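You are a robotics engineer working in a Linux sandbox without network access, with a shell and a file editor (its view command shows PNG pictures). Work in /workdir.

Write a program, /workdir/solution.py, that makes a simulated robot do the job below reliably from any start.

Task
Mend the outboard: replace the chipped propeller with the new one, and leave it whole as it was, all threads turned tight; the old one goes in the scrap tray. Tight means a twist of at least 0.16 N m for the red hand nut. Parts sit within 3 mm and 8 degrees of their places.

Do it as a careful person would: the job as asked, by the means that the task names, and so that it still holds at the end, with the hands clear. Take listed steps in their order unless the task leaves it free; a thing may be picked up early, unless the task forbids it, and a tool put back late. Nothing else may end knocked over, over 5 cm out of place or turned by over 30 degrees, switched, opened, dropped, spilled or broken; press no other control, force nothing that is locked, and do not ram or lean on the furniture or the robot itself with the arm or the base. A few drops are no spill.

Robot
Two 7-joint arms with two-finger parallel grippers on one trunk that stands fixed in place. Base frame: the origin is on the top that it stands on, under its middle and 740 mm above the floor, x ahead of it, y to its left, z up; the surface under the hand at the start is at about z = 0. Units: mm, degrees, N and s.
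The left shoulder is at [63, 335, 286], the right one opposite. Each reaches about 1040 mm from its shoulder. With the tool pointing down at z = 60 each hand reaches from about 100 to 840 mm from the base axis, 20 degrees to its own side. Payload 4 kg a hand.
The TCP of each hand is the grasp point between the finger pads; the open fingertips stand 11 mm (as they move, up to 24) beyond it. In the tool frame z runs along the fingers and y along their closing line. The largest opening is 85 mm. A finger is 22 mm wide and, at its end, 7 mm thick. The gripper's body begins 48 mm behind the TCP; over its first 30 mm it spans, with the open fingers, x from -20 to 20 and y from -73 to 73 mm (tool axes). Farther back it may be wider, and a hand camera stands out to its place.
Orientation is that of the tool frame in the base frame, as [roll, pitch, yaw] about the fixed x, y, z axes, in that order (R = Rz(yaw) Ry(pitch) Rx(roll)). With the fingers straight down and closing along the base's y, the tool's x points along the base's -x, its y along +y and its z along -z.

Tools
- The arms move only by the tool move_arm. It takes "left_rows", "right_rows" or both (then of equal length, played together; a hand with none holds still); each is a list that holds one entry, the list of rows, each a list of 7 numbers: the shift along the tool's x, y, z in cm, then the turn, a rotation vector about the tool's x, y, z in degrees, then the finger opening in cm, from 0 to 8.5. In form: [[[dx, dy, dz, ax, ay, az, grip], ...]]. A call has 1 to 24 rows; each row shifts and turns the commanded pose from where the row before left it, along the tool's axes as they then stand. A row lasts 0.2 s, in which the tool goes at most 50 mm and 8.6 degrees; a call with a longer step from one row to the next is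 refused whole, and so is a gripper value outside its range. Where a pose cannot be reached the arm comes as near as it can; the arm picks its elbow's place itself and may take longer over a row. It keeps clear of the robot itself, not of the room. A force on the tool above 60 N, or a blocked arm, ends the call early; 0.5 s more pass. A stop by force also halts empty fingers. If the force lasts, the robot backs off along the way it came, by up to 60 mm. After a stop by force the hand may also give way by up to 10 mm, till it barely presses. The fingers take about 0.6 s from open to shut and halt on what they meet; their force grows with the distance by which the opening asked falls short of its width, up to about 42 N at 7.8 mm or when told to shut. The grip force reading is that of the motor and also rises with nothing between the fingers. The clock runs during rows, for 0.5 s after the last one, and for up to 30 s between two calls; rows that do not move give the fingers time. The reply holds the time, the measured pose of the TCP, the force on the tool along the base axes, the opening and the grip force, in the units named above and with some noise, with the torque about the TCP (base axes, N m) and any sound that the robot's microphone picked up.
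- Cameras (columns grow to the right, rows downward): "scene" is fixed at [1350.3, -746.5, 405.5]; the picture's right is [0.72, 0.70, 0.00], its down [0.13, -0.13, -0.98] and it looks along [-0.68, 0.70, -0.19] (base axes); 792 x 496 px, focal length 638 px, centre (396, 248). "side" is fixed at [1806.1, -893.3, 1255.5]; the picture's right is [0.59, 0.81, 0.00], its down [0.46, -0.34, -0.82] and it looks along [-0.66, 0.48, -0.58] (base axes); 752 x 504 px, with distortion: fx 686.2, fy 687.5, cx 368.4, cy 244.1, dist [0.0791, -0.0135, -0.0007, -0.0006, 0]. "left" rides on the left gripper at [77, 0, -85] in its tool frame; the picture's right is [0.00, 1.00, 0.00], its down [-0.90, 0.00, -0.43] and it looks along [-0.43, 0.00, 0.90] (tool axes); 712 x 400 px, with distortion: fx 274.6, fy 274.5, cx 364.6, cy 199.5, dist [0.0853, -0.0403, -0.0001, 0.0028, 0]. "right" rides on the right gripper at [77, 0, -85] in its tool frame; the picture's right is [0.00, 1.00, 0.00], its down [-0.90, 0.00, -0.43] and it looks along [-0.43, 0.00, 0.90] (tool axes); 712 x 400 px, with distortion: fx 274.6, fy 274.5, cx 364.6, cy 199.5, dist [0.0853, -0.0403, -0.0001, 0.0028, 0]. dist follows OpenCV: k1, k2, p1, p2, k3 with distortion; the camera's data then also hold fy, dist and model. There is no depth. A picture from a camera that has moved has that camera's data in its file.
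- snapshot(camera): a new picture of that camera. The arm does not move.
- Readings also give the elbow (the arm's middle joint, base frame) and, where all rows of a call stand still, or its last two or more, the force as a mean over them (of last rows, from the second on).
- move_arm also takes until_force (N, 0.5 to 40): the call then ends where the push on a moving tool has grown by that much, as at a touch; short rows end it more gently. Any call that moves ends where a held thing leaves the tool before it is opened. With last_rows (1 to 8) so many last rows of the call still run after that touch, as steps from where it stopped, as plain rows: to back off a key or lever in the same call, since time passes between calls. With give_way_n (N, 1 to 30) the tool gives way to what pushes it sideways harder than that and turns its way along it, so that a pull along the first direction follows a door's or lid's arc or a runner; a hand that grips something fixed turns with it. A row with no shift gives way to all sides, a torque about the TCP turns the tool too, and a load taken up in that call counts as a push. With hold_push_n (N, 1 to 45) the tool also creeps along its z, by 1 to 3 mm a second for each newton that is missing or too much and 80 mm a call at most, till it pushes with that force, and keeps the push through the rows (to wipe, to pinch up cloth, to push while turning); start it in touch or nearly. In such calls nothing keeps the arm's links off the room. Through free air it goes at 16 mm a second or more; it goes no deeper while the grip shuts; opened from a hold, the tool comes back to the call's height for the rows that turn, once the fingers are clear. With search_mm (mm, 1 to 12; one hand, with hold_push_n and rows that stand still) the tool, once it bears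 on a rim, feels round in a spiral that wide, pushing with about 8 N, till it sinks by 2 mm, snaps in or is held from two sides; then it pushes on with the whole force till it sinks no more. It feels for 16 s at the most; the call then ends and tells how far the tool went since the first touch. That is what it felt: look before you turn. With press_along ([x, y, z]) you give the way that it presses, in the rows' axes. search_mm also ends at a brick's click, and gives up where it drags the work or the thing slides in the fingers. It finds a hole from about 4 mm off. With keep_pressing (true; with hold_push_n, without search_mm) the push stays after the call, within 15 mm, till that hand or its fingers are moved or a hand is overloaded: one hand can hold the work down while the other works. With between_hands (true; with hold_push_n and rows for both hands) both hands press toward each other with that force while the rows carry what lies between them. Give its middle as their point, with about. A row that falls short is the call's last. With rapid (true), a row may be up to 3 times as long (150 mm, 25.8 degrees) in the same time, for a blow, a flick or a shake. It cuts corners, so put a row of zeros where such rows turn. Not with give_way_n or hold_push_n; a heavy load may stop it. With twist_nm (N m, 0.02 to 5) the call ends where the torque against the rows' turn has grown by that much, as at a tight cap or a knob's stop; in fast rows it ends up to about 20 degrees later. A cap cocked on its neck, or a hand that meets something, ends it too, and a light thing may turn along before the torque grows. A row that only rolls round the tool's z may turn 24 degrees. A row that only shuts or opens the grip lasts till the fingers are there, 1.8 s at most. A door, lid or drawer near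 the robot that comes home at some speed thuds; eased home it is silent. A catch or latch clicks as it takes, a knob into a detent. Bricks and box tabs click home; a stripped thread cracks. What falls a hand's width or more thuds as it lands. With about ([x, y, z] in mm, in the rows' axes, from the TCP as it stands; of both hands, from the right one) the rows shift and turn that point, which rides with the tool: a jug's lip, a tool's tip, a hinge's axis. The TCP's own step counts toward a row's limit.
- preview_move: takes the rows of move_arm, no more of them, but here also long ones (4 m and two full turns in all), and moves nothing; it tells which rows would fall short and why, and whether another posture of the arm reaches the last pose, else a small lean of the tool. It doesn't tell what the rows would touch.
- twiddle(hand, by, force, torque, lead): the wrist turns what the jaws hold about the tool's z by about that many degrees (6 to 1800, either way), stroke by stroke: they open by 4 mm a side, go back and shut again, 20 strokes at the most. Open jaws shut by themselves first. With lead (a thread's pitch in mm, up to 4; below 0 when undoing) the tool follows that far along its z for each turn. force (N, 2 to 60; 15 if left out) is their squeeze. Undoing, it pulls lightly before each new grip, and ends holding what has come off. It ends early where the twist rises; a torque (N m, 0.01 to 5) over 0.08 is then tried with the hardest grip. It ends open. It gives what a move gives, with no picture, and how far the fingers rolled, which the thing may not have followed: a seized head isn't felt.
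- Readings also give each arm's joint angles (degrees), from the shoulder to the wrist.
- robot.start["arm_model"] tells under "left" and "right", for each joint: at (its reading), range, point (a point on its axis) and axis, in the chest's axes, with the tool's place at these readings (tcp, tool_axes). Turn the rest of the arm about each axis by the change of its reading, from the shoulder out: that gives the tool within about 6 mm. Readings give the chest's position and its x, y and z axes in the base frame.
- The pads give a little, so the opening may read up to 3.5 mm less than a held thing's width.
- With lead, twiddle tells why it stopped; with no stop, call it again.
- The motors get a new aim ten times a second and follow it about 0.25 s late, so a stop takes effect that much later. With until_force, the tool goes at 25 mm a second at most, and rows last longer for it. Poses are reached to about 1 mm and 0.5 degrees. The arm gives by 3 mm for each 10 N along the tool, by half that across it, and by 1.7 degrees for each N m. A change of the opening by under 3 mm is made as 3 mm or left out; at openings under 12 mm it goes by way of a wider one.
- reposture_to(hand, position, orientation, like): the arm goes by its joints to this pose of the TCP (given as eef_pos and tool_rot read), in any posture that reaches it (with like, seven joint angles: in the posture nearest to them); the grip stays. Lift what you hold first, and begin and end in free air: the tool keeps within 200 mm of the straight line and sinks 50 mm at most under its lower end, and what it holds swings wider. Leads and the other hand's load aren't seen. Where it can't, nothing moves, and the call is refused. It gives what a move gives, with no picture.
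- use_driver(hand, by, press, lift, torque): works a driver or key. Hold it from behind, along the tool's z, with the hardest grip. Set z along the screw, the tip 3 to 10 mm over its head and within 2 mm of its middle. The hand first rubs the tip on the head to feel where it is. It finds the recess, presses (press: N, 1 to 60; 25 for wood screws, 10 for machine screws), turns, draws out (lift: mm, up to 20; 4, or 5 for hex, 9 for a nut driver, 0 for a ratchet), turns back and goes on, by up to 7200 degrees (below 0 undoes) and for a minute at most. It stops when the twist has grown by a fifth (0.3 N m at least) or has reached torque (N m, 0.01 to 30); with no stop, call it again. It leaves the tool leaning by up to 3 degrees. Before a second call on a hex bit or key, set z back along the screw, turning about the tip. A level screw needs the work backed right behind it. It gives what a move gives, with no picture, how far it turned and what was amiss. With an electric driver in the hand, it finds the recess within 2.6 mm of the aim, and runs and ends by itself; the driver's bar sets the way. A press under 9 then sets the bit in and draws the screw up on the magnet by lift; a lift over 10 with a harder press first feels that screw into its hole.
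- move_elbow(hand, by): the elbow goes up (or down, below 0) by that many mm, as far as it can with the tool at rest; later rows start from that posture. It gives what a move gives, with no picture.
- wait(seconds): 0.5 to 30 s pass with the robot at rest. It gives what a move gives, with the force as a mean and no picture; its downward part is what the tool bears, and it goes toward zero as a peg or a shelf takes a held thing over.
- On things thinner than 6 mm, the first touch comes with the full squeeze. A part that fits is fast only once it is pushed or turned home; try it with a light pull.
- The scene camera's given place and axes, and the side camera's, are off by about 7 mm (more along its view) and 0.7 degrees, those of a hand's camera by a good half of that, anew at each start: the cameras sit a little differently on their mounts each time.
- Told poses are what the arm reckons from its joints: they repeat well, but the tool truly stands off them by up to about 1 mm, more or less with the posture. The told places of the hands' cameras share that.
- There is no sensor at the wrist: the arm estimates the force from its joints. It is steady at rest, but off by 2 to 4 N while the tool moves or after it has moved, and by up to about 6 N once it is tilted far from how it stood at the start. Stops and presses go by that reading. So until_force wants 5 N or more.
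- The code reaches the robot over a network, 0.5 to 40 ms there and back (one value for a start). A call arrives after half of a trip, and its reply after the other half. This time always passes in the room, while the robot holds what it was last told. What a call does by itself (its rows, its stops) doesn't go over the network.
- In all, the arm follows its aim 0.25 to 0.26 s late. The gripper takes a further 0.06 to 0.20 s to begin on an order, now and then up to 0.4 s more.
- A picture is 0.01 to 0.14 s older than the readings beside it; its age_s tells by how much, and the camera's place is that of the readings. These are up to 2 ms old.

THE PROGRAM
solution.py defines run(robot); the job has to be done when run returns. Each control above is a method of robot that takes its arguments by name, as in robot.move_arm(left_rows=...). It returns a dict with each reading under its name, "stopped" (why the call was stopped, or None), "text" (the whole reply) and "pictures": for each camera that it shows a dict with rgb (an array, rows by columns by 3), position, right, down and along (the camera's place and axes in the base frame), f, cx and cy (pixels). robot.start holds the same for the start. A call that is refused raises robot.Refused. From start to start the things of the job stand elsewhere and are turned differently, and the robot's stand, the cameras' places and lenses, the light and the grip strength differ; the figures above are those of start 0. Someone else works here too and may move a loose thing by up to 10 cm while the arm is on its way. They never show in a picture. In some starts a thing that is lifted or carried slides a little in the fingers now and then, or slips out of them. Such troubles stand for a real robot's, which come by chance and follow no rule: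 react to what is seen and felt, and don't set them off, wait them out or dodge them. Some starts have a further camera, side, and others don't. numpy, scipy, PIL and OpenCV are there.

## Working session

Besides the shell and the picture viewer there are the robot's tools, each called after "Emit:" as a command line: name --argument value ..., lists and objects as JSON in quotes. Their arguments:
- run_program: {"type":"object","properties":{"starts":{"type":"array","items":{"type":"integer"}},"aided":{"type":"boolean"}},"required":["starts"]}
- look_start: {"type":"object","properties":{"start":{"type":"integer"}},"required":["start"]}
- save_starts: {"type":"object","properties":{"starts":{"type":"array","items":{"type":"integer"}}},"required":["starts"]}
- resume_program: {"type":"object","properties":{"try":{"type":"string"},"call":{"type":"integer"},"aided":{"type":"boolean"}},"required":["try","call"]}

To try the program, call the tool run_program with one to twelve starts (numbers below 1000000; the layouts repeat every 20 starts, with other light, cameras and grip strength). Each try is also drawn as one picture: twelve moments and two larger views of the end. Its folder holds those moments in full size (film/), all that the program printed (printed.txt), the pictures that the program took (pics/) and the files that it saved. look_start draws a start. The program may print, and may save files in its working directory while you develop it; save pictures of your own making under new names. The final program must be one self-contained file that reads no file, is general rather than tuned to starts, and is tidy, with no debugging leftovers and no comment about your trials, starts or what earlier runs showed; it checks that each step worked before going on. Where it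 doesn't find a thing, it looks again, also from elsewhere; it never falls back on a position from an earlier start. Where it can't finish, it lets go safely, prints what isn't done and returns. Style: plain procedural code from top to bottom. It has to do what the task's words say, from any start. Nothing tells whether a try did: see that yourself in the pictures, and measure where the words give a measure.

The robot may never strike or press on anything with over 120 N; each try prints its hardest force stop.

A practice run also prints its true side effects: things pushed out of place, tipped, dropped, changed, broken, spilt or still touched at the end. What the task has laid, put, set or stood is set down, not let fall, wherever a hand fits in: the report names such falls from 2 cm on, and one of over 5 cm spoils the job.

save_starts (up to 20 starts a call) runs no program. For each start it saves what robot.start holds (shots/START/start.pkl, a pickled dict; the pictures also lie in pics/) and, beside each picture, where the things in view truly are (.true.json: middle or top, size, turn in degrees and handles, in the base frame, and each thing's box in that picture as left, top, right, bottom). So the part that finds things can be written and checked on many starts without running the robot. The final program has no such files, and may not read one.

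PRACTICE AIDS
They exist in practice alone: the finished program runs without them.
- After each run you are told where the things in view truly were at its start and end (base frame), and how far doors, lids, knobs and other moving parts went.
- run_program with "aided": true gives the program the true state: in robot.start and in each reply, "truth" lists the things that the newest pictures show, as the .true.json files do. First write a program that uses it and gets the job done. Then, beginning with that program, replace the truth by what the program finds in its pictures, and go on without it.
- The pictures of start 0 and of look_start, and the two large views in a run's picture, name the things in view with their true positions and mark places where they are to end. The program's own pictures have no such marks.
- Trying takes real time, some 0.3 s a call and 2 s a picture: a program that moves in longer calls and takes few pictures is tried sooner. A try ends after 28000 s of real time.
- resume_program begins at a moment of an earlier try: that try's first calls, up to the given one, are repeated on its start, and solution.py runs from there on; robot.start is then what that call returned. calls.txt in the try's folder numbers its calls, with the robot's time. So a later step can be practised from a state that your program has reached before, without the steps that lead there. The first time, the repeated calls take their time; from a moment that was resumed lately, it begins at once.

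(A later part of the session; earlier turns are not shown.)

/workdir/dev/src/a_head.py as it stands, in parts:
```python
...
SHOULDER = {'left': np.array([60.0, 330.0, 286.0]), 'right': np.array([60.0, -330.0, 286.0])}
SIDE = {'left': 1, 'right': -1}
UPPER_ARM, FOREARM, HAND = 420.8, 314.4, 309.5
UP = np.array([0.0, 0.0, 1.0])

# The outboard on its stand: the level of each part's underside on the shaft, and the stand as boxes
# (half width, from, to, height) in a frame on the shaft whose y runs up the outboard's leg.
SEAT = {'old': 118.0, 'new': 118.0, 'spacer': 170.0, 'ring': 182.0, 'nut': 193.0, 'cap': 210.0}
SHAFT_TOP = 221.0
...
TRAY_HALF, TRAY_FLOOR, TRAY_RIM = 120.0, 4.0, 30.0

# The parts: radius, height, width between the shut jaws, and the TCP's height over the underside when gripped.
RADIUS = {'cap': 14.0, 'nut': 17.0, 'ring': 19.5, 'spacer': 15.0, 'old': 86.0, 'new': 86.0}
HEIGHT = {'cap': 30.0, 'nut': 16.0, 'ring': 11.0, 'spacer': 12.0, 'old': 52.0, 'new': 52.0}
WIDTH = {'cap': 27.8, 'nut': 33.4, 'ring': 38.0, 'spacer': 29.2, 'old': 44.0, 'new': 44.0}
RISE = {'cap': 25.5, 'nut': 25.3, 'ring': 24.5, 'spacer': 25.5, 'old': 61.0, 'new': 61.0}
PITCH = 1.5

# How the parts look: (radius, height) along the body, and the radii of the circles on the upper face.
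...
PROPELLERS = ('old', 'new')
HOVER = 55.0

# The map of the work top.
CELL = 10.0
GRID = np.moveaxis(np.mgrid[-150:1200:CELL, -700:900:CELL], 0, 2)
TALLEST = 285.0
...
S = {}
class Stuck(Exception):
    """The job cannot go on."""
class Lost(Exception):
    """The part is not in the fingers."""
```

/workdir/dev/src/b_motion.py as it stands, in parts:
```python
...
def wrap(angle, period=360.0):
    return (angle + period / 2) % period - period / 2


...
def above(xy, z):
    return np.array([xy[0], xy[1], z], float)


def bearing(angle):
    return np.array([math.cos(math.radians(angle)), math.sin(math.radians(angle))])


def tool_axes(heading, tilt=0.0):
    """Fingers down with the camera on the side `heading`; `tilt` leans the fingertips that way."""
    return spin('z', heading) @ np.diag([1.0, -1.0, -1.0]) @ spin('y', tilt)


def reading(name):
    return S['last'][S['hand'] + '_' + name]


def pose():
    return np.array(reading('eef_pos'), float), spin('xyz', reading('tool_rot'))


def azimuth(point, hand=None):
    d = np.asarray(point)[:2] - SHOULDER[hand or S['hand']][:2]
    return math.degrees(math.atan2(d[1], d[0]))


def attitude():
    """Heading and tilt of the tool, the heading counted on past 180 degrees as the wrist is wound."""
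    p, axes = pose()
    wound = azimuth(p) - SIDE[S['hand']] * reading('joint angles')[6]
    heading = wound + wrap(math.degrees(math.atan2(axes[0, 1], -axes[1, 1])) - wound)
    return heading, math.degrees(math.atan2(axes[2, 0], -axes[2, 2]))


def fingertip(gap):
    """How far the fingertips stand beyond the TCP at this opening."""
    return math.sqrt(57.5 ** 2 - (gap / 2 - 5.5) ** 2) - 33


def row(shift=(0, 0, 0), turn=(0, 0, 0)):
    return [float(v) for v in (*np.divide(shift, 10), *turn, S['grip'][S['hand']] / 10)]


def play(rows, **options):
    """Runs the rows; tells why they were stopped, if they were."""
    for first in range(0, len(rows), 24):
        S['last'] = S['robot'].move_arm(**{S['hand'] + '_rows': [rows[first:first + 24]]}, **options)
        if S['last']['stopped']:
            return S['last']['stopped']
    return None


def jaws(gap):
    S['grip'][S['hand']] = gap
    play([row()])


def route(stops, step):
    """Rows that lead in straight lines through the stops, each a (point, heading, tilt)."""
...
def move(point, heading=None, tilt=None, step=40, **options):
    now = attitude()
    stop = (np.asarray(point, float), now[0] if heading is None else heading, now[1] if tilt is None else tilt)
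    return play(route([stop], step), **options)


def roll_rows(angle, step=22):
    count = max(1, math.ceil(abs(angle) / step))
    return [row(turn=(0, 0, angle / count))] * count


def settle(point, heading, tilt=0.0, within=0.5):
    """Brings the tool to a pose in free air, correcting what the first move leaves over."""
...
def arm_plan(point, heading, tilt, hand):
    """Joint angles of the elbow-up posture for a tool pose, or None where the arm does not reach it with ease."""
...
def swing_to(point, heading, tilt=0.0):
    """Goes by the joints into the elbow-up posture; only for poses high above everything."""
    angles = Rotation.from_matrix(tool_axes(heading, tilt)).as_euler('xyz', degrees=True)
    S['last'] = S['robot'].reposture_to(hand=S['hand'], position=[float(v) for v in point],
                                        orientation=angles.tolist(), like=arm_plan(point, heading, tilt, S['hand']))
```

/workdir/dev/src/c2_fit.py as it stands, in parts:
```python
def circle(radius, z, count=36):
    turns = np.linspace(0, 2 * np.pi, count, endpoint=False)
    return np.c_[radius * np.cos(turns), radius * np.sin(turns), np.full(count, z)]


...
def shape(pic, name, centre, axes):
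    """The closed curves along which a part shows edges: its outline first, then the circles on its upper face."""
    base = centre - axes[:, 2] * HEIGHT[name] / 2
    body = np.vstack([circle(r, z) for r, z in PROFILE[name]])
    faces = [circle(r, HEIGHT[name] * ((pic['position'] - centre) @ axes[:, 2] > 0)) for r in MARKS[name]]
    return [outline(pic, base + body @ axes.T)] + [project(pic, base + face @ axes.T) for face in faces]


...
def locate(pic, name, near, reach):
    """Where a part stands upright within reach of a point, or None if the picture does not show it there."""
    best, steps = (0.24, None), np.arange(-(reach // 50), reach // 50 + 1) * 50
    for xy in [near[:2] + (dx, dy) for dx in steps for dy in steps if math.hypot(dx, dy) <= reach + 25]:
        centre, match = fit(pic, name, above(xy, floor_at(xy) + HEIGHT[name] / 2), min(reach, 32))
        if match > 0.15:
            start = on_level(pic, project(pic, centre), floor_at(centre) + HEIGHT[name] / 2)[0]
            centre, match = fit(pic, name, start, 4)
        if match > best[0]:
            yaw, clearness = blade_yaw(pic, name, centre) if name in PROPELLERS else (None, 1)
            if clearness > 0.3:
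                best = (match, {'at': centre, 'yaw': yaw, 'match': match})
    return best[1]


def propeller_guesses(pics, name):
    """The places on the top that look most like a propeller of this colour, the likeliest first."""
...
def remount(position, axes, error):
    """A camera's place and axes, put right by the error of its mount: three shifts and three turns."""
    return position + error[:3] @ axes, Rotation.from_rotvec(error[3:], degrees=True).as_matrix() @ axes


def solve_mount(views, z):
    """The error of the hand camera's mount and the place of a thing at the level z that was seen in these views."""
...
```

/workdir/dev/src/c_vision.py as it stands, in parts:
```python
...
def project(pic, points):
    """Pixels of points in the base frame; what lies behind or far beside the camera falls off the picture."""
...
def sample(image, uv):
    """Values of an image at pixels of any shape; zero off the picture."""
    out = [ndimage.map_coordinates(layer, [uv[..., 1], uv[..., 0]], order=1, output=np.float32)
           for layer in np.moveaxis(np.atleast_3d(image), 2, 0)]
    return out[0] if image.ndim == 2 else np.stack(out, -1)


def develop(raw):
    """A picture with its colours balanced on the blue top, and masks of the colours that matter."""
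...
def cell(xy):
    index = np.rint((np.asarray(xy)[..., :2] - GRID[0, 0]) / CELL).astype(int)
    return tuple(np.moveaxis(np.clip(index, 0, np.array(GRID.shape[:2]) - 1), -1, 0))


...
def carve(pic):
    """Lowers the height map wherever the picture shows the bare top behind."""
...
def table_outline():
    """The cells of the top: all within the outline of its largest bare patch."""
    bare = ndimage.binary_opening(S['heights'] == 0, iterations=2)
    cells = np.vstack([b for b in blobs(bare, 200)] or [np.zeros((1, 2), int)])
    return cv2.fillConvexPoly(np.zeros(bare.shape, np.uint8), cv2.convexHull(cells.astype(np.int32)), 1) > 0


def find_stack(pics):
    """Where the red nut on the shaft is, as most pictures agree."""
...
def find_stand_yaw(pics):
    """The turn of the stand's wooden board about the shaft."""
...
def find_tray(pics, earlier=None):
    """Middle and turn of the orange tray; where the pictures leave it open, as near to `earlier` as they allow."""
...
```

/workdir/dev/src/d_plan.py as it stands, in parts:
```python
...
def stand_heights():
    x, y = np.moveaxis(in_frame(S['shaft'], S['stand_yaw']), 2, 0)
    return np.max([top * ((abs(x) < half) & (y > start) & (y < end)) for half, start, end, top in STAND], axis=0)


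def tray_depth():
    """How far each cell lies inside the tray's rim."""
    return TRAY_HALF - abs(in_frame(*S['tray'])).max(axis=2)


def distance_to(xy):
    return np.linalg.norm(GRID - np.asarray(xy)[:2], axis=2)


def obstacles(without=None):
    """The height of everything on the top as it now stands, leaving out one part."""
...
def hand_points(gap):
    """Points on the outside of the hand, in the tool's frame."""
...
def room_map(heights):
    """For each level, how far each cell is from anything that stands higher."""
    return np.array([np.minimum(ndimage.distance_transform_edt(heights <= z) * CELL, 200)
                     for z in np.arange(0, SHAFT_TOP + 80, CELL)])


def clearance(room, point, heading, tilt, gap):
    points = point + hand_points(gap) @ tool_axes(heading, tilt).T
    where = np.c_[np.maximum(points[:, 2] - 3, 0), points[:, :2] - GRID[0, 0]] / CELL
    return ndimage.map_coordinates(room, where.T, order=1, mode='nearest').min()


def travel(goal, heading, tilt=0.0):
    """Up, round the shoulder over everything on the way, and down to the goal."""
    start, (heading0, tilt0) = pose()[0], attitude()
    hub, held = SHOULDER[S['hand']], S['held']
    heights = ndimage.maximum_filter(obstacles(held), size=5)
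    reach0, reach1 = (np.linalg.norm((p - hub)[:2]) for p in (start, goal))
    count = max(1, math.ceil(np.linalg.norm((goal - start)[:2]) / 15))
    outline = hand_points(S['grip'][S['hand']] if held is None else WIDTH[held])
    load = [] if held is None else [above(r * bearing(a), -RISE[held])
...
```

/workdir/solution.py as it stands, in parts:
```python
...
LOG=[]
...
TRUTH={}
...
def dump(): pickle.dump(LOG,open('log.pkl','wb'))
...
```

View /workdir/dev/m.png

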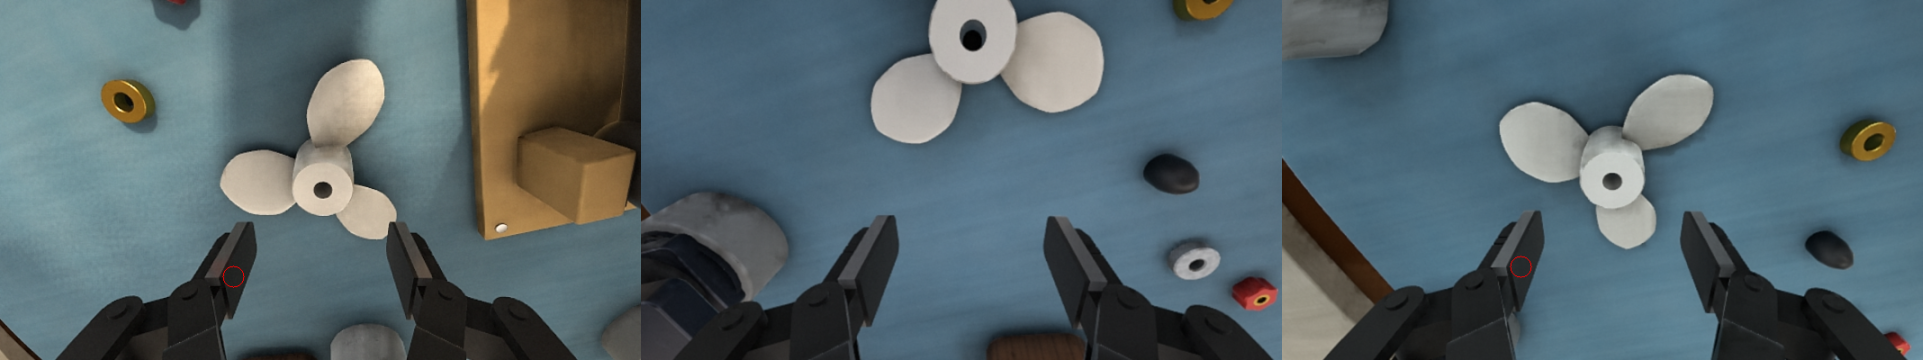

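```bash
cd /workdir; python - <<'E'
s=open('dev/src/a_head.py').read()
s=s.replace("# The parts: radius, height, width between the shut jaws, and the TCP's height over the underside when gripped.",
"# The parts: name, radius, height, width between the shut jaws, and the fingertips' height over the underside.\nTITLE = {'cap': 'cone cap', 'nut': 'hand nut', 'ring': 'anode ring', 'spacer': 'spacer',\n         'old': 'chipped propeller', 'new': 'new propeller'}")
s=s.replace("RISE = {'cap': 25.5, 'nut': 25.3, 'ring': 24.5, 'spacer': 25.5, 'old': 61.0, 'new': 61.0}\nPITCH = 1.5\n","TIP = {'cap': 1.6, 'nut': 1.9, 'ring': 1.6, 'spacer': 1.7, 'old': 39.0, 'new': 39.0}\nPITCH, THREAD = 1.5, 9.0\n")
s=s.replace("HOVER = 55.0\n","")
s=s.replace("UP = np.array([0.0, 0.0, 1.0])\n","UP = np.array([0.0, 0.0, 1.0])\nHOVER = 55.0\n")
open('dev/src/a_head.py','w').write(s)

s=open('dev/src/b_motion.py').read()
s=s.replace("""        if S['last']['stopped']:
            return""","""        S['heard'] += [line for line in S['last']['text'].splitlines() if line.startswith('heard')]
        if S['last']['stopped']:
            return""")
s+='''

def raise_elbow():
    if abs(reading('joint angles')[2]) > 25:
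        S['last'] = S['robot'].move_elbow(hand=S['hand'], by=200)
'''
open('dev/src/b_motion.py','w').write(s)

s=open('dev/src/d_plan.py').read()
i=s.index('def travel(')
s=s[:i]+'''def grip_point(name, at, heading, tilt=0.0):
    """Where the TCP is when the jaws hold an upright part whose middle is at `at`."""
    lean = 11 * math.sin(math.radians(tilt))
    level = at[2] - HEIGHT[name] / 2 + TIP[name] + abs(lean) * (0.5 if name in PROPELLERS else 1)
    tips = above(at[:2] + 0.8 * lean * bearing(heading), level)
    return tips - fingertip(WIDTH[name]) * tool_axes(heading, tilt)[:, 2]


def way_to(goal, heading, tilt, margin):
    """Stops that lead up, round the shoulder over everything on the way, and down to the goal."""
    start, (heading0, tilt0) = pose()[0], attitude()
    if np.linalg.norm((goal - start)[:2]) < 10 and abs(heading - heading0) < 5 and abs(tilt - tilt0) < 5:
        return [(goal, heading, tilt)]
    hub, held = SHOULDER[S['hand']][:2], S['held']
    heights = ndimage.maximum_filter(obstacles(held), size=5)
    ends = np.array([(np.linalg.norm(p[:2] - hub), azimuth(p), p[2], *stance)
                     for p, stance in ((start, (heading0, tilt0)), (goal, (heading, tilt)))])
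    way = np.linspace(*ends, 2 + int(np.linalg.norm((goal - start)[:2]) // 15))
    needs = []
    for reach, swing, _, *stance in way:
        points = hand_points(WIDTH[held] if held else S['grip'][S['hand']]) @ tool_axes(*stance).T
        if held:
            underside = np.vstack([circle(share * RADIUS[held], -HEIGHT[held] / 2, 12) for share in (0, 0.5, 1)])
            points = np.vstack([points, underside - grip_point(held, np.zeros(3), *stance)])
        needs.append(np.max(heights[cell(hub + reach * bearing(swing) + points[:, :2])] - points[:, 2]) + margin)
    stops = []
    for index in [*range(0, len(way) - 1, 5), len(way) - 1]:
        reach, swing, level, *stance = way[index]
        point = above(hub + reach * bearing(swing), max(level, *needs[max(index - 5, 0):]))
        while point[2] > level + 5 and not arm_plan(point, *stance, S['hand']) and reach > 400:
            point[2] -= 5
        stops.append((point, *stance))
    return stops + [(goal, heading, tilt)]


def travel(goal, heading, tilt=0.0):
    """Takes the hand to a pose in free air; where that fails it tries again higher up, then in a fresh posture."""
    for attempt in range(3):
        raise_elbow()
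        stopped = play(route(way_to(goal, heading, tilt, 12 + 40 * attempt), 40))
        check_hold()
        if not stopped and 3 < np.linalg.norm(pose()[0] - goal) < 30:
            raise_elbow()
            stopped = move(goal, heading, tilt)
        if not stopped and np.linalg.norm(pose()[0] - goal) < 8 and abs(attitude()[0] - heading) < 5:
            return
        move(above(pose()[0], max(pose()[0][2] + 30, 360 * attempt)))
        if attempt:
            clear = above(SHOULDER[S['hand']][:2] + 420 * bearing(azimuth(goal)), 400)
            swing_to(clear, azimuth(goal), attitude()[1])
    raise Stuck('the hand did not get through to %s' % np.round(goal))


def check_hold():
    if S['held'] and (reading('finger_gap') < 8 or 'left the tool' in (S['last']['stopped'] or '')):
        raise Lost()
'''
open('dev/src/d_plan.py','w').write(s)
s=open('dev/src/c2_fit.py').read()
s=s.replace("best, steps = (0.24, None)","best, steps = (0.27, None)")
open('dev/src/c2_fit.py','w').write(s)
E
cat > dev/src/e_look.py <<'E'


# ---------------------------------------------------------------- looking round

def look():
    """A picture from the camera of the hand in use, with what its own fingers and their load hide marked."""
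    hand = S['hand']
    pic = develop(S['robot'].snapshot(camera=hand)['pictures'][hand])
    pic['position'], pic['axes'] = remount(pic['position'], pic['axes'], S['mount'][hand])
    p, axes = pose()
    fingers = hand_points(reading('finger_gap'))[:20]
    pic['hidden'] = np.zeros_like(pic['top'])
    for side in (-1, 1):
        corners = project(pic, p + fingers[side * fingers[:, 1] > 0] @ axes.T).astype(np.int32)
        cv2.fillConvexPoly(pic['hidden'], cv2.convexHull(corners[corners[:, 0] > -5000]), 1)
    for name in ('cap', 'ring', 'old', 'new'):
        pic[name] *= 1 - pic['hidden']
    if S['held']:
        load = shape(pic, S['held'], p - grip_point(S['held'], np.zeros(3), *attitude()), np.eye(3))[0]
        cv2.fillConvexPoly(pic['hidden'], load.astype(np.int32), 1)
    return pic


def rest_pose():
    return np.array([300.0, 380.0 * SIDE[S['hand']], 480.0]), 90.0 * SIDE[S['hand']]


def withdraw():
    """Takes the empty hand up and out of the way."""
    goal, heading = rest_pose()
    move(above(pose()[0], max(pose()[0][2], 300)))
    travel(goal, heading)


def use(hand):
    if hand != S['hand']:
        withdraw()
        S['hand'] = hand


def survey():
    """Maps the top from above and finds the outboard, the tray and the likely places of the new propeller."""
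    pics = [develop(S['robot'].start['pictures'][hand]) for hand in SIDE]
    for S['hand'] in SIDE:
        swing_to(*rest_pose())
        pics.append(look())
    for x, y in ((480, 200), (300, 120), (540, 400)):
        for S['hand'] in SIDE:
            move(np.array([x, y * SIDE[S['hand']], 440.0]))
            pics.append(look())
            move(*rest_pose())
        for pic in pics:
            carve(pic)
        S['table'] = table_outline()
        S['shaft'], S['tray'] = find_stack(pics), find_tray(pics)
        if S['shaft'] is not None and S['tray'] and propeller_guesses(pics, 'new'):
            return pics
    raise Stuck('the outboard, the tray and the new propeller were not all seen')


def choose_hand(places):
    """The hand whose shoulder lies at the most comfortable distance from these places."""
    return min(SIDE, key=lambda hand: sum((np.linalg.norm(xy - SHOULDER[hand][:2]) - 430) ** 2 for xy in places))


def calibrate():
    """Looks at the cap from all round, which tells where the shaft is and how the hand's camera sits."""
    hand, side, level = S['hand'], SIDE[S['hand']], SEAT['cap'] + HEIGHT['cap'] / 2
    swing, views, pics = azimuth(S['shaft']), [], []
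    move(above((pose()[0][:2] + S['shaft']) / 2, 400), swing + 90 * side)
    for z, turn in ((290, 90), (290, 0), (290, -90), (245, -90), (245, 90)):
        if z < 290 and len(views) < 2:
            raise Stuck('the cap on the shaft was not made out')
        raise_elbow()
        if pics:
            play(roll_rows(attitude()[0] - swing - turn * side))
        settle(above(S['shaft'], z), swing + turn * side, within=1.5)
        pics.append(look())
        centre, match = fit(pics[-1], 'cap', above(S['shaft'], level), 12 if views else 30, deep=8)
        if match > 0.27:
            told = remount(pics[-1]['position'], pics[-1]['axes'], -S['mount'][hand])
            views.append((*told, pics[-1]['axes'] @ (centre - pics[-1]['position'])))
            S['mount'][hand], S['shaft'] = solve_mount(views, level)
    return pics[:3]


def on_shaft(name, lift=0.0):
    return {'at': above(S['shaft'], SEAT[name] + HEIGHT[name] / 2 + lift), 'yaw': S['stand_yaw'], 'mounted': True}


def get_bearings():
    """Finds everything that the job needs, and keeps in the map only what else stands on the top."""
    pics = survey()
    S['hand'] = S['worker'] = choose_hand([S['shaft'], propeller_guesses(pics, 'new')[0]])
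    for pic in calibrate():
        carve(pic)
        pics.append(pic)
    S['stand_yaw'] = find_stand_yaw(pics)
    S['work'] = azimuth(S['shaft']) + wrap(S['stand_yaw'] + 15 - azimuth(S['shaft']), 30)
    S['places'] = {name: on_shaft(name) for name in ('cap', 'nut', 'ring', 'spacer', 'old')}
    S['heights'][(tray_depth() > -35) | ndimage.binary_dilation(stand_heights() > 0, iterations=2)] = 0
    S['heights'][distance_to(S['shaft']) < 100] = 0
    for xy in propeller_guesses(pics, 'new')[:3]:
        if look_for('new', np.array(xy), 250):
            S['heights'][distance_to(xy) < 105] = 0
            return
    raise Stuck('the new propeller was not found')


def look_for(name, near, level):
    """Looks from several sides at the top round a point; notes the part's place and tells if it was found."""
    hub = SHOULDER[S['hand']][:2]
    over = hub + np.clip(np.linalg.norm(near[:2] - hub), 260, 600) * bearing(azimuth(near))
    S['grip'][S['hand']] = 85
    for turn in (0, 80, -80):
        room = room_map(obstacles())
        heading = azimuth(over) + turn
        z = next((z for z in range(level, 360, 20) if clearance(room, above(over, z), heading, 0, 85) > 30), 360)
        travel(above(over, z), heading)
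        found = locate(look(), name, near, 130)
        if found:
            S['places'][name] = found
            return True
    return False


def find(name, near):
    """Searches for a part that is not where it was expected."""
    S['places'][name] = None
    if not look_for(name, near, 180):
        raise Stuck('the %s was not found again' % TITLE[name])
E
cat > dev/src/f_steps.py <<'E'


# ---------------------------------------------------------------- taking and setting down

def opening(name):
    return WIDTH[name] + 24


def grips(name, place, tilt, hand, room):
    """The headings from which a hand reaches a part on the top, each with the room that it has there."""
    swing = azimuth(place['at'], hand)
    first = swing if place['yaw'] is None else swing + wrap(place['yaw'] + 15 - swing, 30)
    for turn in (0, 30, -30, 60, -60, 90, -90):
        point = grip_point(name, place['at'], first + turn, tilt)
        if all(arm_plan(point + rise * UP, first + turn, tilt, hand) for rise in (0, HOVER + 40)):
            yield first + turn, clearance(room, point, first + turn, tilt, opening(name))


def choose_grip(name, tilt):
    """Hand, heading and tilt with which to take a part, the working hand at the wanted tilt if there is room."""
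    room = room_map(obstacles(name))
    hands = sorted(SIDE, key=lambda hand: hand != S['worker'])
    for needed in (16, 8, 2):
        for hand in hands:
            for lean in (tilt, 0, -15, 20, 35, 50):
                for heading, free in grips(name, S['places'][name], lean, hand, room):
                    if free > needed:
                        return hand, heading, lean
    raise Stuck('no hand gets at the %s' % TITLE[name])


def approach(name, heading, tilt):
    """Brings the open jaws round a part, looking on the way; tells whether it was still there."""
    place = S['places'][name]
    S['grip'][S['hand']] = opening(name)
    hover = grip_point(name, place['at'], heading, tilt) + HOVER * UP
    travel(hover, heading, tilt)
    for rise in (HOVER, 0):
        seen = locate(look(), name, place['at'], 14 if rise else 7)
        if not seen:
            move(hover)
            find(name, place['at'])
            return False
        place['at'] = seen['at']
        if rise and name in PROPELLERS:
            place['yaw'] = seen['yaw']
            heading += wrap(place['yaw'] + 15 - heading, 30)
        point = grip_point(name, place['at'], heading, tilt)
        settle(point + rise * UP, heading, tilt, within=0.5 + rise / HOVER)
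        if rise and move(point, heading, tilt, step=10, until_force=10) and pose()[0][2] > point[2] + 3:
            move(hover)
            return False
    return True


def shut_on(name):
    jaws(0)
    S['held'] = name
    if abs(reading('finger_gap') - WIDTH[name]) > 6:
        raise Lost()
    yaw = S['places'][name]['yaw']
    S['twist'] = -15 if yaw is None else yaw - attitude()[0]


def take(name, tilt=0.0):
    """Leaves a part in the working hand, clear of what it lay on; one that lies awkwardly is moved first."""
    for _ in range(8):
        if S['places'][name].get('mounted'):
            use(S['worker'])
            return take_off(name, tilt)
        hand, heading, lean = choose_grip(name, tilt)
        use(hand)
        if approach(name, heading, lean):
            shut_on(name)
            move(pose()[0] + 30 * UP)
            check_hold()
            if (hand, lean) == (S['worker'], tilt):
                return None
            park(name)
    raise Stuck('the %s could not be taken' % TITLE[name])


def lower(z, force=5):
    """Goes straight down to a level or until the load touches; tells how far above that level it stopped."""
    move(above(pose()[0], z), step=4, until_force=force)
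    check_hold()
    return pose()[0][2] - z


def release(name, place):
    jaws(opening(name))
    S['held'], S['places'][name] = None, place
    move(pose()[0] + HOVER * UP)


def parking_spot(name, tilt):
    """A free place on the top near the outboard that the hand in use and the working hand both reach."""
    room = room_map(obstacles(name))
    inland = ndimage.distance_transform_edt(S['table']) * CELL
    score = (2 * np.minimum(room[0], RADIUS[name] + 55) + np.minimum(room[7], 140) + np.minimum(inland, 220)
             - 0.6 * distance_to(S['shaft']))
    reach = distance_to(SHOULDER[S['worker']])
    usable = (inland > 60) & (tray_depth() < 0) & (GRID[..., 0] > 150) & (reach > 290) & (reach < 650)
    for needed in (30, 12):
        free = usable & (room[0] > RADIUS[name] + needed + 8)
        for xy in GRID[free][np.argsort(-score[free])]:
            place = {'at': above(xy, HEIGHT[name] / 2), 'yaw': None}
            for heading, space in grips(name, place, tilt, S['hand'], room):
                if space > needed:
                    return place, heading
    raise Stuck('there is no room to set the %s down' % TITLE[name])


def park(name):
    """Sets the held part down on a bare spot of the top."""
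    tilt = round(attitude()[1] / 5) * 5
    for _ in range(6):
        place, heading = parking_spot(name, tilt)
        point = grip_point(name, place['at'], heading, tilt)
        travel(point + 110 * UP, heading, tilt)
        pic = look()
        spot = project(pic, above(place['at'], 0) + np.vstack([circle(r, 0) for r in (8, 16, 24, 32)]))
        if name in PROPELLERS or sample(np.maximum(pic['top'], pic['hidden']), spot).mean() > 0.8:
            move(point + 14 * UP)
            check_hold()
            if lower(point[2] - 4) < 14:
                place['yaw'] = heading + S['twist']
                return release(name, place)
            move(point + 110 * UP)
        S['heights'][distance_to(place['at']) < 45] = 60
    raise Stuck('no bare spot was found for the %s' % TITLE[name])


# ---------------------------------------------------------------- working on the shaft

def reach_shaft(name, heading, tilt=0.0):
    """Brings the open jaws round the uppermost part on the shaft."""
    point = grip_point(name, S['places'][name]['at'], heading, tilt)
    S['grip'][S['hand']] = opening(name)
    for _ in range(3):
        travel(above(point, max(point[2] + HOVER, SHAFT_TOP + 40)), heading, tilt)
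        if not move(point, heading, tilt, step=10, until_force=10) or pose()[0][2] < point[2] + 3:
            return settle(point, heading, tilt)
    raise Stuck('the fingers do not get round the %s' % TITLE[name])


def pull_cap():
    level = pose()[0][2]
    for force in (25, 35, 45):
        play([row()] * 5, hold_push_n=force, press_along=(pose()[1].T @ UP).tolist())
        check_hold()
        if pose()[0][2] > level + 20 and abs(reading('contact_force')[2]) < 10:
            return
    raise Stuck('the cap does not come off')


def unscrew():
    """Turns the nut back half a turn at a time, till a light pull lifts it."""
    place, start = S['places']['nut'], S['work'] - 90
    reach_shaft('nut', start)
    for _ in range(24):
        jaws(0)
        play([row((0, 0, -PITCH / 16), (0, 0, -22.5))] * 8)
        place['at'][2] = min(place['at'][2] + PITCH / 2, on_shaft('nut', THREAD)['at'][2])
        if place['at'][2] > on_shaft('nut', THREAD - 1)['at'][2]:
            if not move(pose()[0] + 8 * UP, step=2, until_force=8):
                place['loose'] = True
                return
        jaws(WIDTH['nut'] + 14)
        play(roll_rows(180))
        settle(grip_point('nut', place['at'], start), start, within=1)
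    raise Stuck('the nut does not come off')


def take_off(name, tilt):
    """Lifts the uppermost part off the shaft."""
    if name == 'nut' and not S['places'][name].get('loose'):
        unscrew()
    else:
        reach_shaft(name, S['work'], tilt)
    shut_on(name)
    if name == 'cap':
        pull_cap()
    clear = grip_point(name, above(S['shaft'], SHAFT_TOP + 14 + HEIGHT[name] / 2), *attitude())
    if pose()[0][2] < clear[2]:
        move(above(pose()[0], clear[2]), step=15)
    check_hold()


def thread_on(name):
    """Lowers the held part over the shaft till it rests on what is below it."""
    heading = S['work'] + wrap(S['stand_yaw'] - S['twist'] - S['work'], 120 if name in PROPELLERS else 30)
    place = on_shaft(name, THREAD if name == 'nut' else 0)
    seat = grip_point(name, place['at'], heading)
    over = above(S['shaft'], SHAFT_TOP + 10 + HEIGHT[name] / 2)
    top = grip_point(name, over, heading)
    travel(top, heading)
    for _ in range(3):
        settle(top, heading)
        centre, match = fit(look(), name, over + pose()[0] - top, 9)
        if match > 0.12:
            settle(pose()[0] + above(S['shaft'] - centre[:2], 0), heading)
        for feel in range(3):
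            if feel:
                play([row()] * 3, hold_push_n=7, search_mm=4)
                check_hold()
            if lower(seat[2] - 4, 6) < 10:
                return dict(place, loose=True)
        move(above(pose()[0], top[2]), step=15)
        check_hold()
    park(name)
    return None


def tighten():
    """Screws the nut down half a turn at a time; tells whether it came tight at the end of its thread."""
    place, start = S['places']['nut'], S['work'] + 90
    for stroke in range(20):
        jaws(WIDTH['nut'] + 14)
        play(roll_rows(attitude()[0] - start))
        settle(grip_point('nut', place['at'], start), start, within=1)
        idle = reading('wrist_torque')[2]
        jaws(0)
        count = 8 if stroke < 10 else 24
        stopped = play([row((0, 0, PITCH / 2 / count), (0, 0, 180 / count))] * count, twist_nm=0.35)
        place['at'][2] = max(place['at'][2] - PITCH / 2, on_shaft('nut')['at'][2])
        for _ in range(12 if stopped else 0):
            if reading('wrist_torque')[2] - idle > 0.48:
                place['loose'] = False
                return stroke >= 9
            play([row(turn=(0, 0, 2))])
    return False


def press_cap():
    """Presses on the cap's tip with the shut fingers; tells whether it snapped home."""
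    jaws(0)
    tip = above(S['shaft'], SEAT['cap'] + HEIGHT['cap'] + fingertip(0))
    settle(tip + 12 * UP, S['work'])
    S['heard'] = []
    lower(tip[2] - 4)
    for _ in range(16):
        if any('snap' in sound for sound in S['heard']) or reading('contact_force')[2] > 50:
            break
        play([row((0, 0, 1))] * 2)
    play([row((0, 0, -20))] * 2)
    return any('snap' in sound for sound in S['heard'])


def sits_on_shaft(name):
    """Whether the picture from above shows the part at its own level on the shaft."""
    S['grip'][S['hand']] = 85
    for turn in (0, 60):
        travel(above(S['shaft'], SEAT[name] + HEIGHT[name] + 70), S['work'] + turn)
        centre, match = fit(look(), name, on_shaft(name)['at'], 8)
        if match > 0.12 and np.linalg.norm(centre[:2] - S['shaft']) < 3:
            return True
    return False


# ---------------------------------------------------------------- the steps of the job

def set_aside(name):
    far = np.linalg.norm(S['shaft'] - SHOULDER[S['worker']][:2]) > 500
    take(name, 40.0 if name == 'cap' and far and S['places'][name].get('mounted') else 0.0)
    park(name)
    return True


def scrap(name):
    """Sets the chipped propeller down in the middle of the tray."""
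    def stance():
        middle = above(S['tray'][0], TRAY_FLOOR + HEIGHT[name] / 2)
        return middle, azimuth(middle, S['worker'])

    middle, heading = stance()
    tilt = next((tilt for tilt in range(0, 60, 5)
                 if arm_plan(grip_point(name, middle + 50 * UP, heading, tilt), heading, tilt, S['worker'])), 60)
    take(name, tilt)
    for _ in range(4):
        S['tray'] = find_tray([look()], S['tray']) or S['tray']
        middle, heading = stance()
        point = grip_point(name, middle, heading, tilt)
        if np.linalg.norm((pose()[0] - point)[:2]) < 16:
            move(above(point, pose()[0][2]), heading)
            if lower(point[2] - 5) < 11:
                release(name, {'at': middle, 'yaw': heading + S['twist']})
                return True
        travel(point + 42 * UP, heading, tilt)
    park(name)
    return False


def mount(name):
    take(name)
    place = thread_on(name)
    if place is None:
        return False
    S['held'], S['places'][name] = None, place
    fast = tighten() if name == 'nut' else True
    release(name, place)
    if name == 'cap':
        fast = press_cap()
    return fast and sits_on_shaft(name)


def recover(name):
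    """Finds a part again that has left the fingers."""
    S['held'] = None
    near = pose()[0]
    jaws(85)
    move(near + HOVER * UP)
    if np.linalg.norm(near[:2] - S['shaft']) < 60:
        place = on_shaft(name, THREAD if name == 'nut' else 0)
        travel(above(S['shaft'], SEAT[name] + HEIGHT[name] + 70), S['work'])
        centre, match = fit(look(), name, place['at'], 8)
        if match > 0.15 and np.linalg.norm(centre[:2] - S['shaft']) < 4:
            S['places'][name] = dict(place, loose=True)
            return
    find(name, near)


def carry_out(step, name):
    for _ in range(6):
        try:
            if step(name):
                return
        except Lost:
            recover(name)
    raise Stuck('it failed again and again')


def let_go(refused):
    """Sets down whatever the hand still holds and takes the hand clear."""
    try:
        if S['held']:
            park(S['held'])
        jaws(85)
        withdraw()
    except (Stuck, Lost, refused) as trouble:
        print('The hand could not be taken clear:', trouble)


def run(robot):
    S.clear()
    S.update(robot=robot, last=robot.start, hand='right', held=None, heard=[], places={},
             grip={hand: 85.0 for hand in SIDE}, mount={hand: np.zeros(6) for hand in SIDE},
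             heights=np.full(GRID.shape[:2], TALLEST))
    to_do = ([('take off the', set_aside, name) for name in ('cap', 'nut', 'ring', 'spacer')]
             + [('scrap the', scrap, 'old')]
             + [('put on the', mount, name) for name in ('new', 'spacer', 'ring', 'nut', 'cap')])
    try:
        get_bearings()
        while to_do:
            carry_out(*to_do[0][1:])
            to_do.pop(0)
        print('The outboard is mended.')
    except (Stuck, robot.Refused) as trouble:
        print('Stopped:', trouble)
        print('Not done:', '; '.join('%s %s' % (words, TITLE[name]) for words, _, name in to_do))
    let_go(robot.Refused)
E
cat > dev/src/z_dbg.py <<'E'


import pickle,builtins,sys,traceback
OUT=open('log.txt','w'); LOG=[]; TRUTH={}; DEPTH=[0]
NAMES={'cap':'black cone cap','nut':'red hand nut','ring':'zinc anode ring','spacer':'brass spacer','old':'chipped propeller','new':'new propeller','tray':'scrap tray'}
def say(*a): builtins.print(*a,file=OUT,flush=True)
def print(*a): say('PRINT',*a); builtins.print(*a)
def brief(x):
    if isinstance(x,dict): return 'pic' if 'tone' in x else '{'+' '.join(f'{k}={brief(v)}' for k,v in x.items())+'}'
    if isinstance(x,np.ndarray): return str(x.astype(float).round(1).tolist()) if x.size<7 else 'arr'
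    if isinstance(x,(list,tuple)): return '('+' '.join(brief(v) for v in x[:7])+')'
    if isinstance(x,(float,np.floating)): return '%.2f'%x
    return getattr(x,'__name__',str(x))
def state():
    r=S['last'];h=S['hand']
    return f"{h[0]} {r[h+'_eef_pos']} {[round(a) for a in attitude()]} F{r[h+'_contact_force']} Tz{r[h+'_wrist_torque'][2]} gap{r[h+'_finger_gap']} j{[round(x) for x in r[h+'_joint angles']]}".replace(', ',',')
def note(r):
    for x in r.get('truth') or []: TRUTH[x['name']]=x
def tstr(n):
    t=TRUTH.get(NAMES.get(n))
    if not t or 'centre' not in t: return ''
    return f"T{t['handles'][0][:2]+t['centre'][2:] if n in PROPELLERS else t['centre']} y{t['yaw']} t{t['tilt']}".replace(', ',',')
def trace(fn,enter):
    f=globals()[fn]
    def g(*a,**k):
        n=next((x for x in a if isinstance(x,str) and x in NAMES),None) or S.get('held'); pad=' '*DEPTH[0]
        if enter: say(f"{S['last']['time_s']:6.1f} {pad}> {fn}{brief(a)}")
        DEPTH[0]+=1; r='EXC'
        try: r=f(*a,**k); return r
        except Exception as e: r='EXC '+type(e).__name__+' '+str(e); raise
        finally:
            DEPTH[0]-=1; say(f"{S['last']['time_s']:6.1f} {pad}< {fn}{brief(a)} = {brief(r)} | {state() if fn not in QUIET else ''} {tstr(n)}")
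    g.__name__=fn; globals()[fn]=g
QUIET=('locate','solve_mount','find_stack','find_tray','find_stand_yaw','choose_grip','parking_spot','fit')
for fn in 'set_aside scrap mount recover find'.split(): trace(fn,True)
for fn in ('travel approach shut_on lower release park reach_shaft pull_cap unscrew take_off thread_on tighten press_cap sits_on_shaft swing_to calibrate look_for'.split()+list(QUIET[:-1])): trace(fn,False)
_fit=fit
def fit(pic,name,*a,**k):
    r=_fit(pic,name,*a,**k)
    if sys._getframe(1).f_code.co_name in('calibrate','thread_on','sits_on_shaft','recover','in_hand'): say('        fit',name,brief(r),tstr(name))
    return r
class Spy:
    def __init__(s,r): s.r=r; s.start=r.start; s.Refused=r.Refused; s.n=0
    def __getattr__(s,name):
        def call(**k):
            r=getattr(s.r,name)(**k); note(r); s.n+=1
            if name=='snapshot':
                h=S['hand']; cam=k['camera']; pic=r['pictures'][cam]; f=sys._getframe(2)
                LOG.append(dict(tag=f.f_code.co_name+' '+str(f.f_locals.get('name','')),t=S['last']['time_s'],cam=cam,pic={k:v for k,v in pic.items() if k!='rgb'},png=cv2.imencode('.png',pic['rgb'])[1],truth=r.get('truth'),pos=S['last'][h+'_eef_pos'],rot=S['last'][h+'_tool_rot'],gap=S['last'][h+'_finger_gap'],mount=S['mount'][h],held=S['held']))
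            else:
                e=[l for l in r['text'].split('\n') if not l.startswith(('stopped in row','left_','right_','chest','time','right joints','left joints'))]
                o={a:b for a,b in k.items() if 'rows' not in a and a!='like'}
                if e or r['stopped'] or name=='move_elbow' or 'hold_push_n' in k or (S.get('held') and VERBOSE):
                    old=S['last']; S['last']=r; say(f"{r['time_s']:6.1f}      call{s.n} {name} {o} STOP:{(r['stopped'] or '')[:90]} {e} {state()} {tstr(S.get('held'))}"); S['last']=old
            return r
        return call
VERBOSE=False
_run=run
def run(robot):
    note(robot.start)
    try: _run(Spy(robot))
    except Exception: say(traceback.format_exc()); raise
    finally: pickle.dump(LOG,open('log.pkl','wb')); pickle.dump({k:v for k,v in S.items() if k not in('robot','last')},open('state.pkl','wb'))
E
cat > dev/build.sh <<'E'
#!/bin/sh
cd /workdir/dev/src
cat a_head.py b_motion.py c_vision.py c2_fit.py d_plan.py e_look.py f_steps.py > ../../solution.py
[ "$1" = final ] || cat z_dbg.py >> ../../solution.py
python -m py_compile ../../solution.py && wc -l ../../solution.py
E
chmod +x dev/build.sh; dev/build.sh; python -m pyflakes solution.py 2>&1 | head
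```

```text
1145 ../../solution.py
python3.13: No module named pyflakes
```

Emit:
run_program --starts '[2,4]' --aided true

```text
start 2: the program ran to its end; ended at 590 s after 336 calls; force stops 0; side effects: none; picture: runs/019_start2/film.png
truly, at the start (base frame, mm): new propeller middle [408.0, -108.0, 26.0], turned -79.0 degrees; brass spacer middle [600.0, -20.0, 176.0], turned 0.0 degrees; zinc anode ring middle [600.0, -20.0, 188.0], turned 0.0 degrees; red hand nut middle [600.0, -20.0, 201.0], turned 0.0 degrees; black cone cap middle [600.0, -20.0, 225.0], turned 0.0 degrees; chipped propeller middle [604.0, -34.0, 144.0], turned 0.0 degrees; scrap tray top [848.0, -92.0, 4.0], turned -6.0 degrees; gear oil bottle middle [420.0, 360.0, 96.0], turned 0.0 degrees; peg basket middle [240.0, -280.0, 20.0], turned -9.0 degrees; marine grease tub middle [300.0, 340.0, 40.0], turned 0.0 degrees
truly, at the end (base frame, mm): new propeller middle [586.0, -18.0, 144.0], turned -114.0 degrees; brass spacer middle [600.0, -20.0, 176.0], turned -1.0 degrees; zinc anode ring middle [600.0, -20.0, 188.0], turned 0.0 degrees; red hand nut middle [600.0, -20.0, 201.0], turned -90.0 degrees; black cone cap middle [600.0, -20.0, 225.0], turned -1.0 degrees; chipped propeller middle [858.0, -99.0, 30.0], turned 2.0 degrees; scrap tray top [848.0, -92.0, 4.0], turned -6.0 degrees; gear oil bottle middle [420.0, 360.0, 96.0], turned 0.0 degrees; marine grease tub middle [300.0, 340.0, 40.0], turned 0.0 degrees
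The outboard is mended.

start 4: the program ran to its end; ended at 572 s after 322 calls; force stops 0; side effects: none; picture: runs/019_start4/film.png
truly, at the start (base frame, mm): new propeller middle [247.0, 571.0, 26.0], turned -144.0 degrees; brass spacer middle [230.0, 250.0, 176.0], turned -90.0 degrees; zinc anode ring middle [230.0, 250.0, 188.0], turned -90.0 degrees; red hand nut middle [230.0, 250.0, 201.0], turned -90.0 degrees; black cone cap middle [230.0, 250.0, 225.0], turned -90.0 degrees; chipped propeller middle [216.0, 246.0, 144.0], turned -90.0 degrees; scrap tray top [231.0, 9.0, 4.0], turned -94.0 degrees; leaflet middle [545.0, -116.0, 133.0], turned -86.0 degrees
truly, at the end (base frame, mm): new propeller middle [234.0, 263.0, 144.0], turned 149.0 degrees; brass spacer middle [230.0, 250.0, 176.0], turned -120.0 degrees; zinc anode ring middle [230.0, 250.0, 188.0], turned -90.0 degrees; red hand nut middle [230.0, 250.0, 201.0], turned 154.0 degrees; black cone cap middle [230.0, 250.0, 225.0], turned -89.0 degrees; chipped propeller middle [228.0, 28.0, 30.0], turned -135.0 degrees; scrap tray top [231.0, 9.0, 4.0], turned -94.0 degrees
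The outboard is mended.
```

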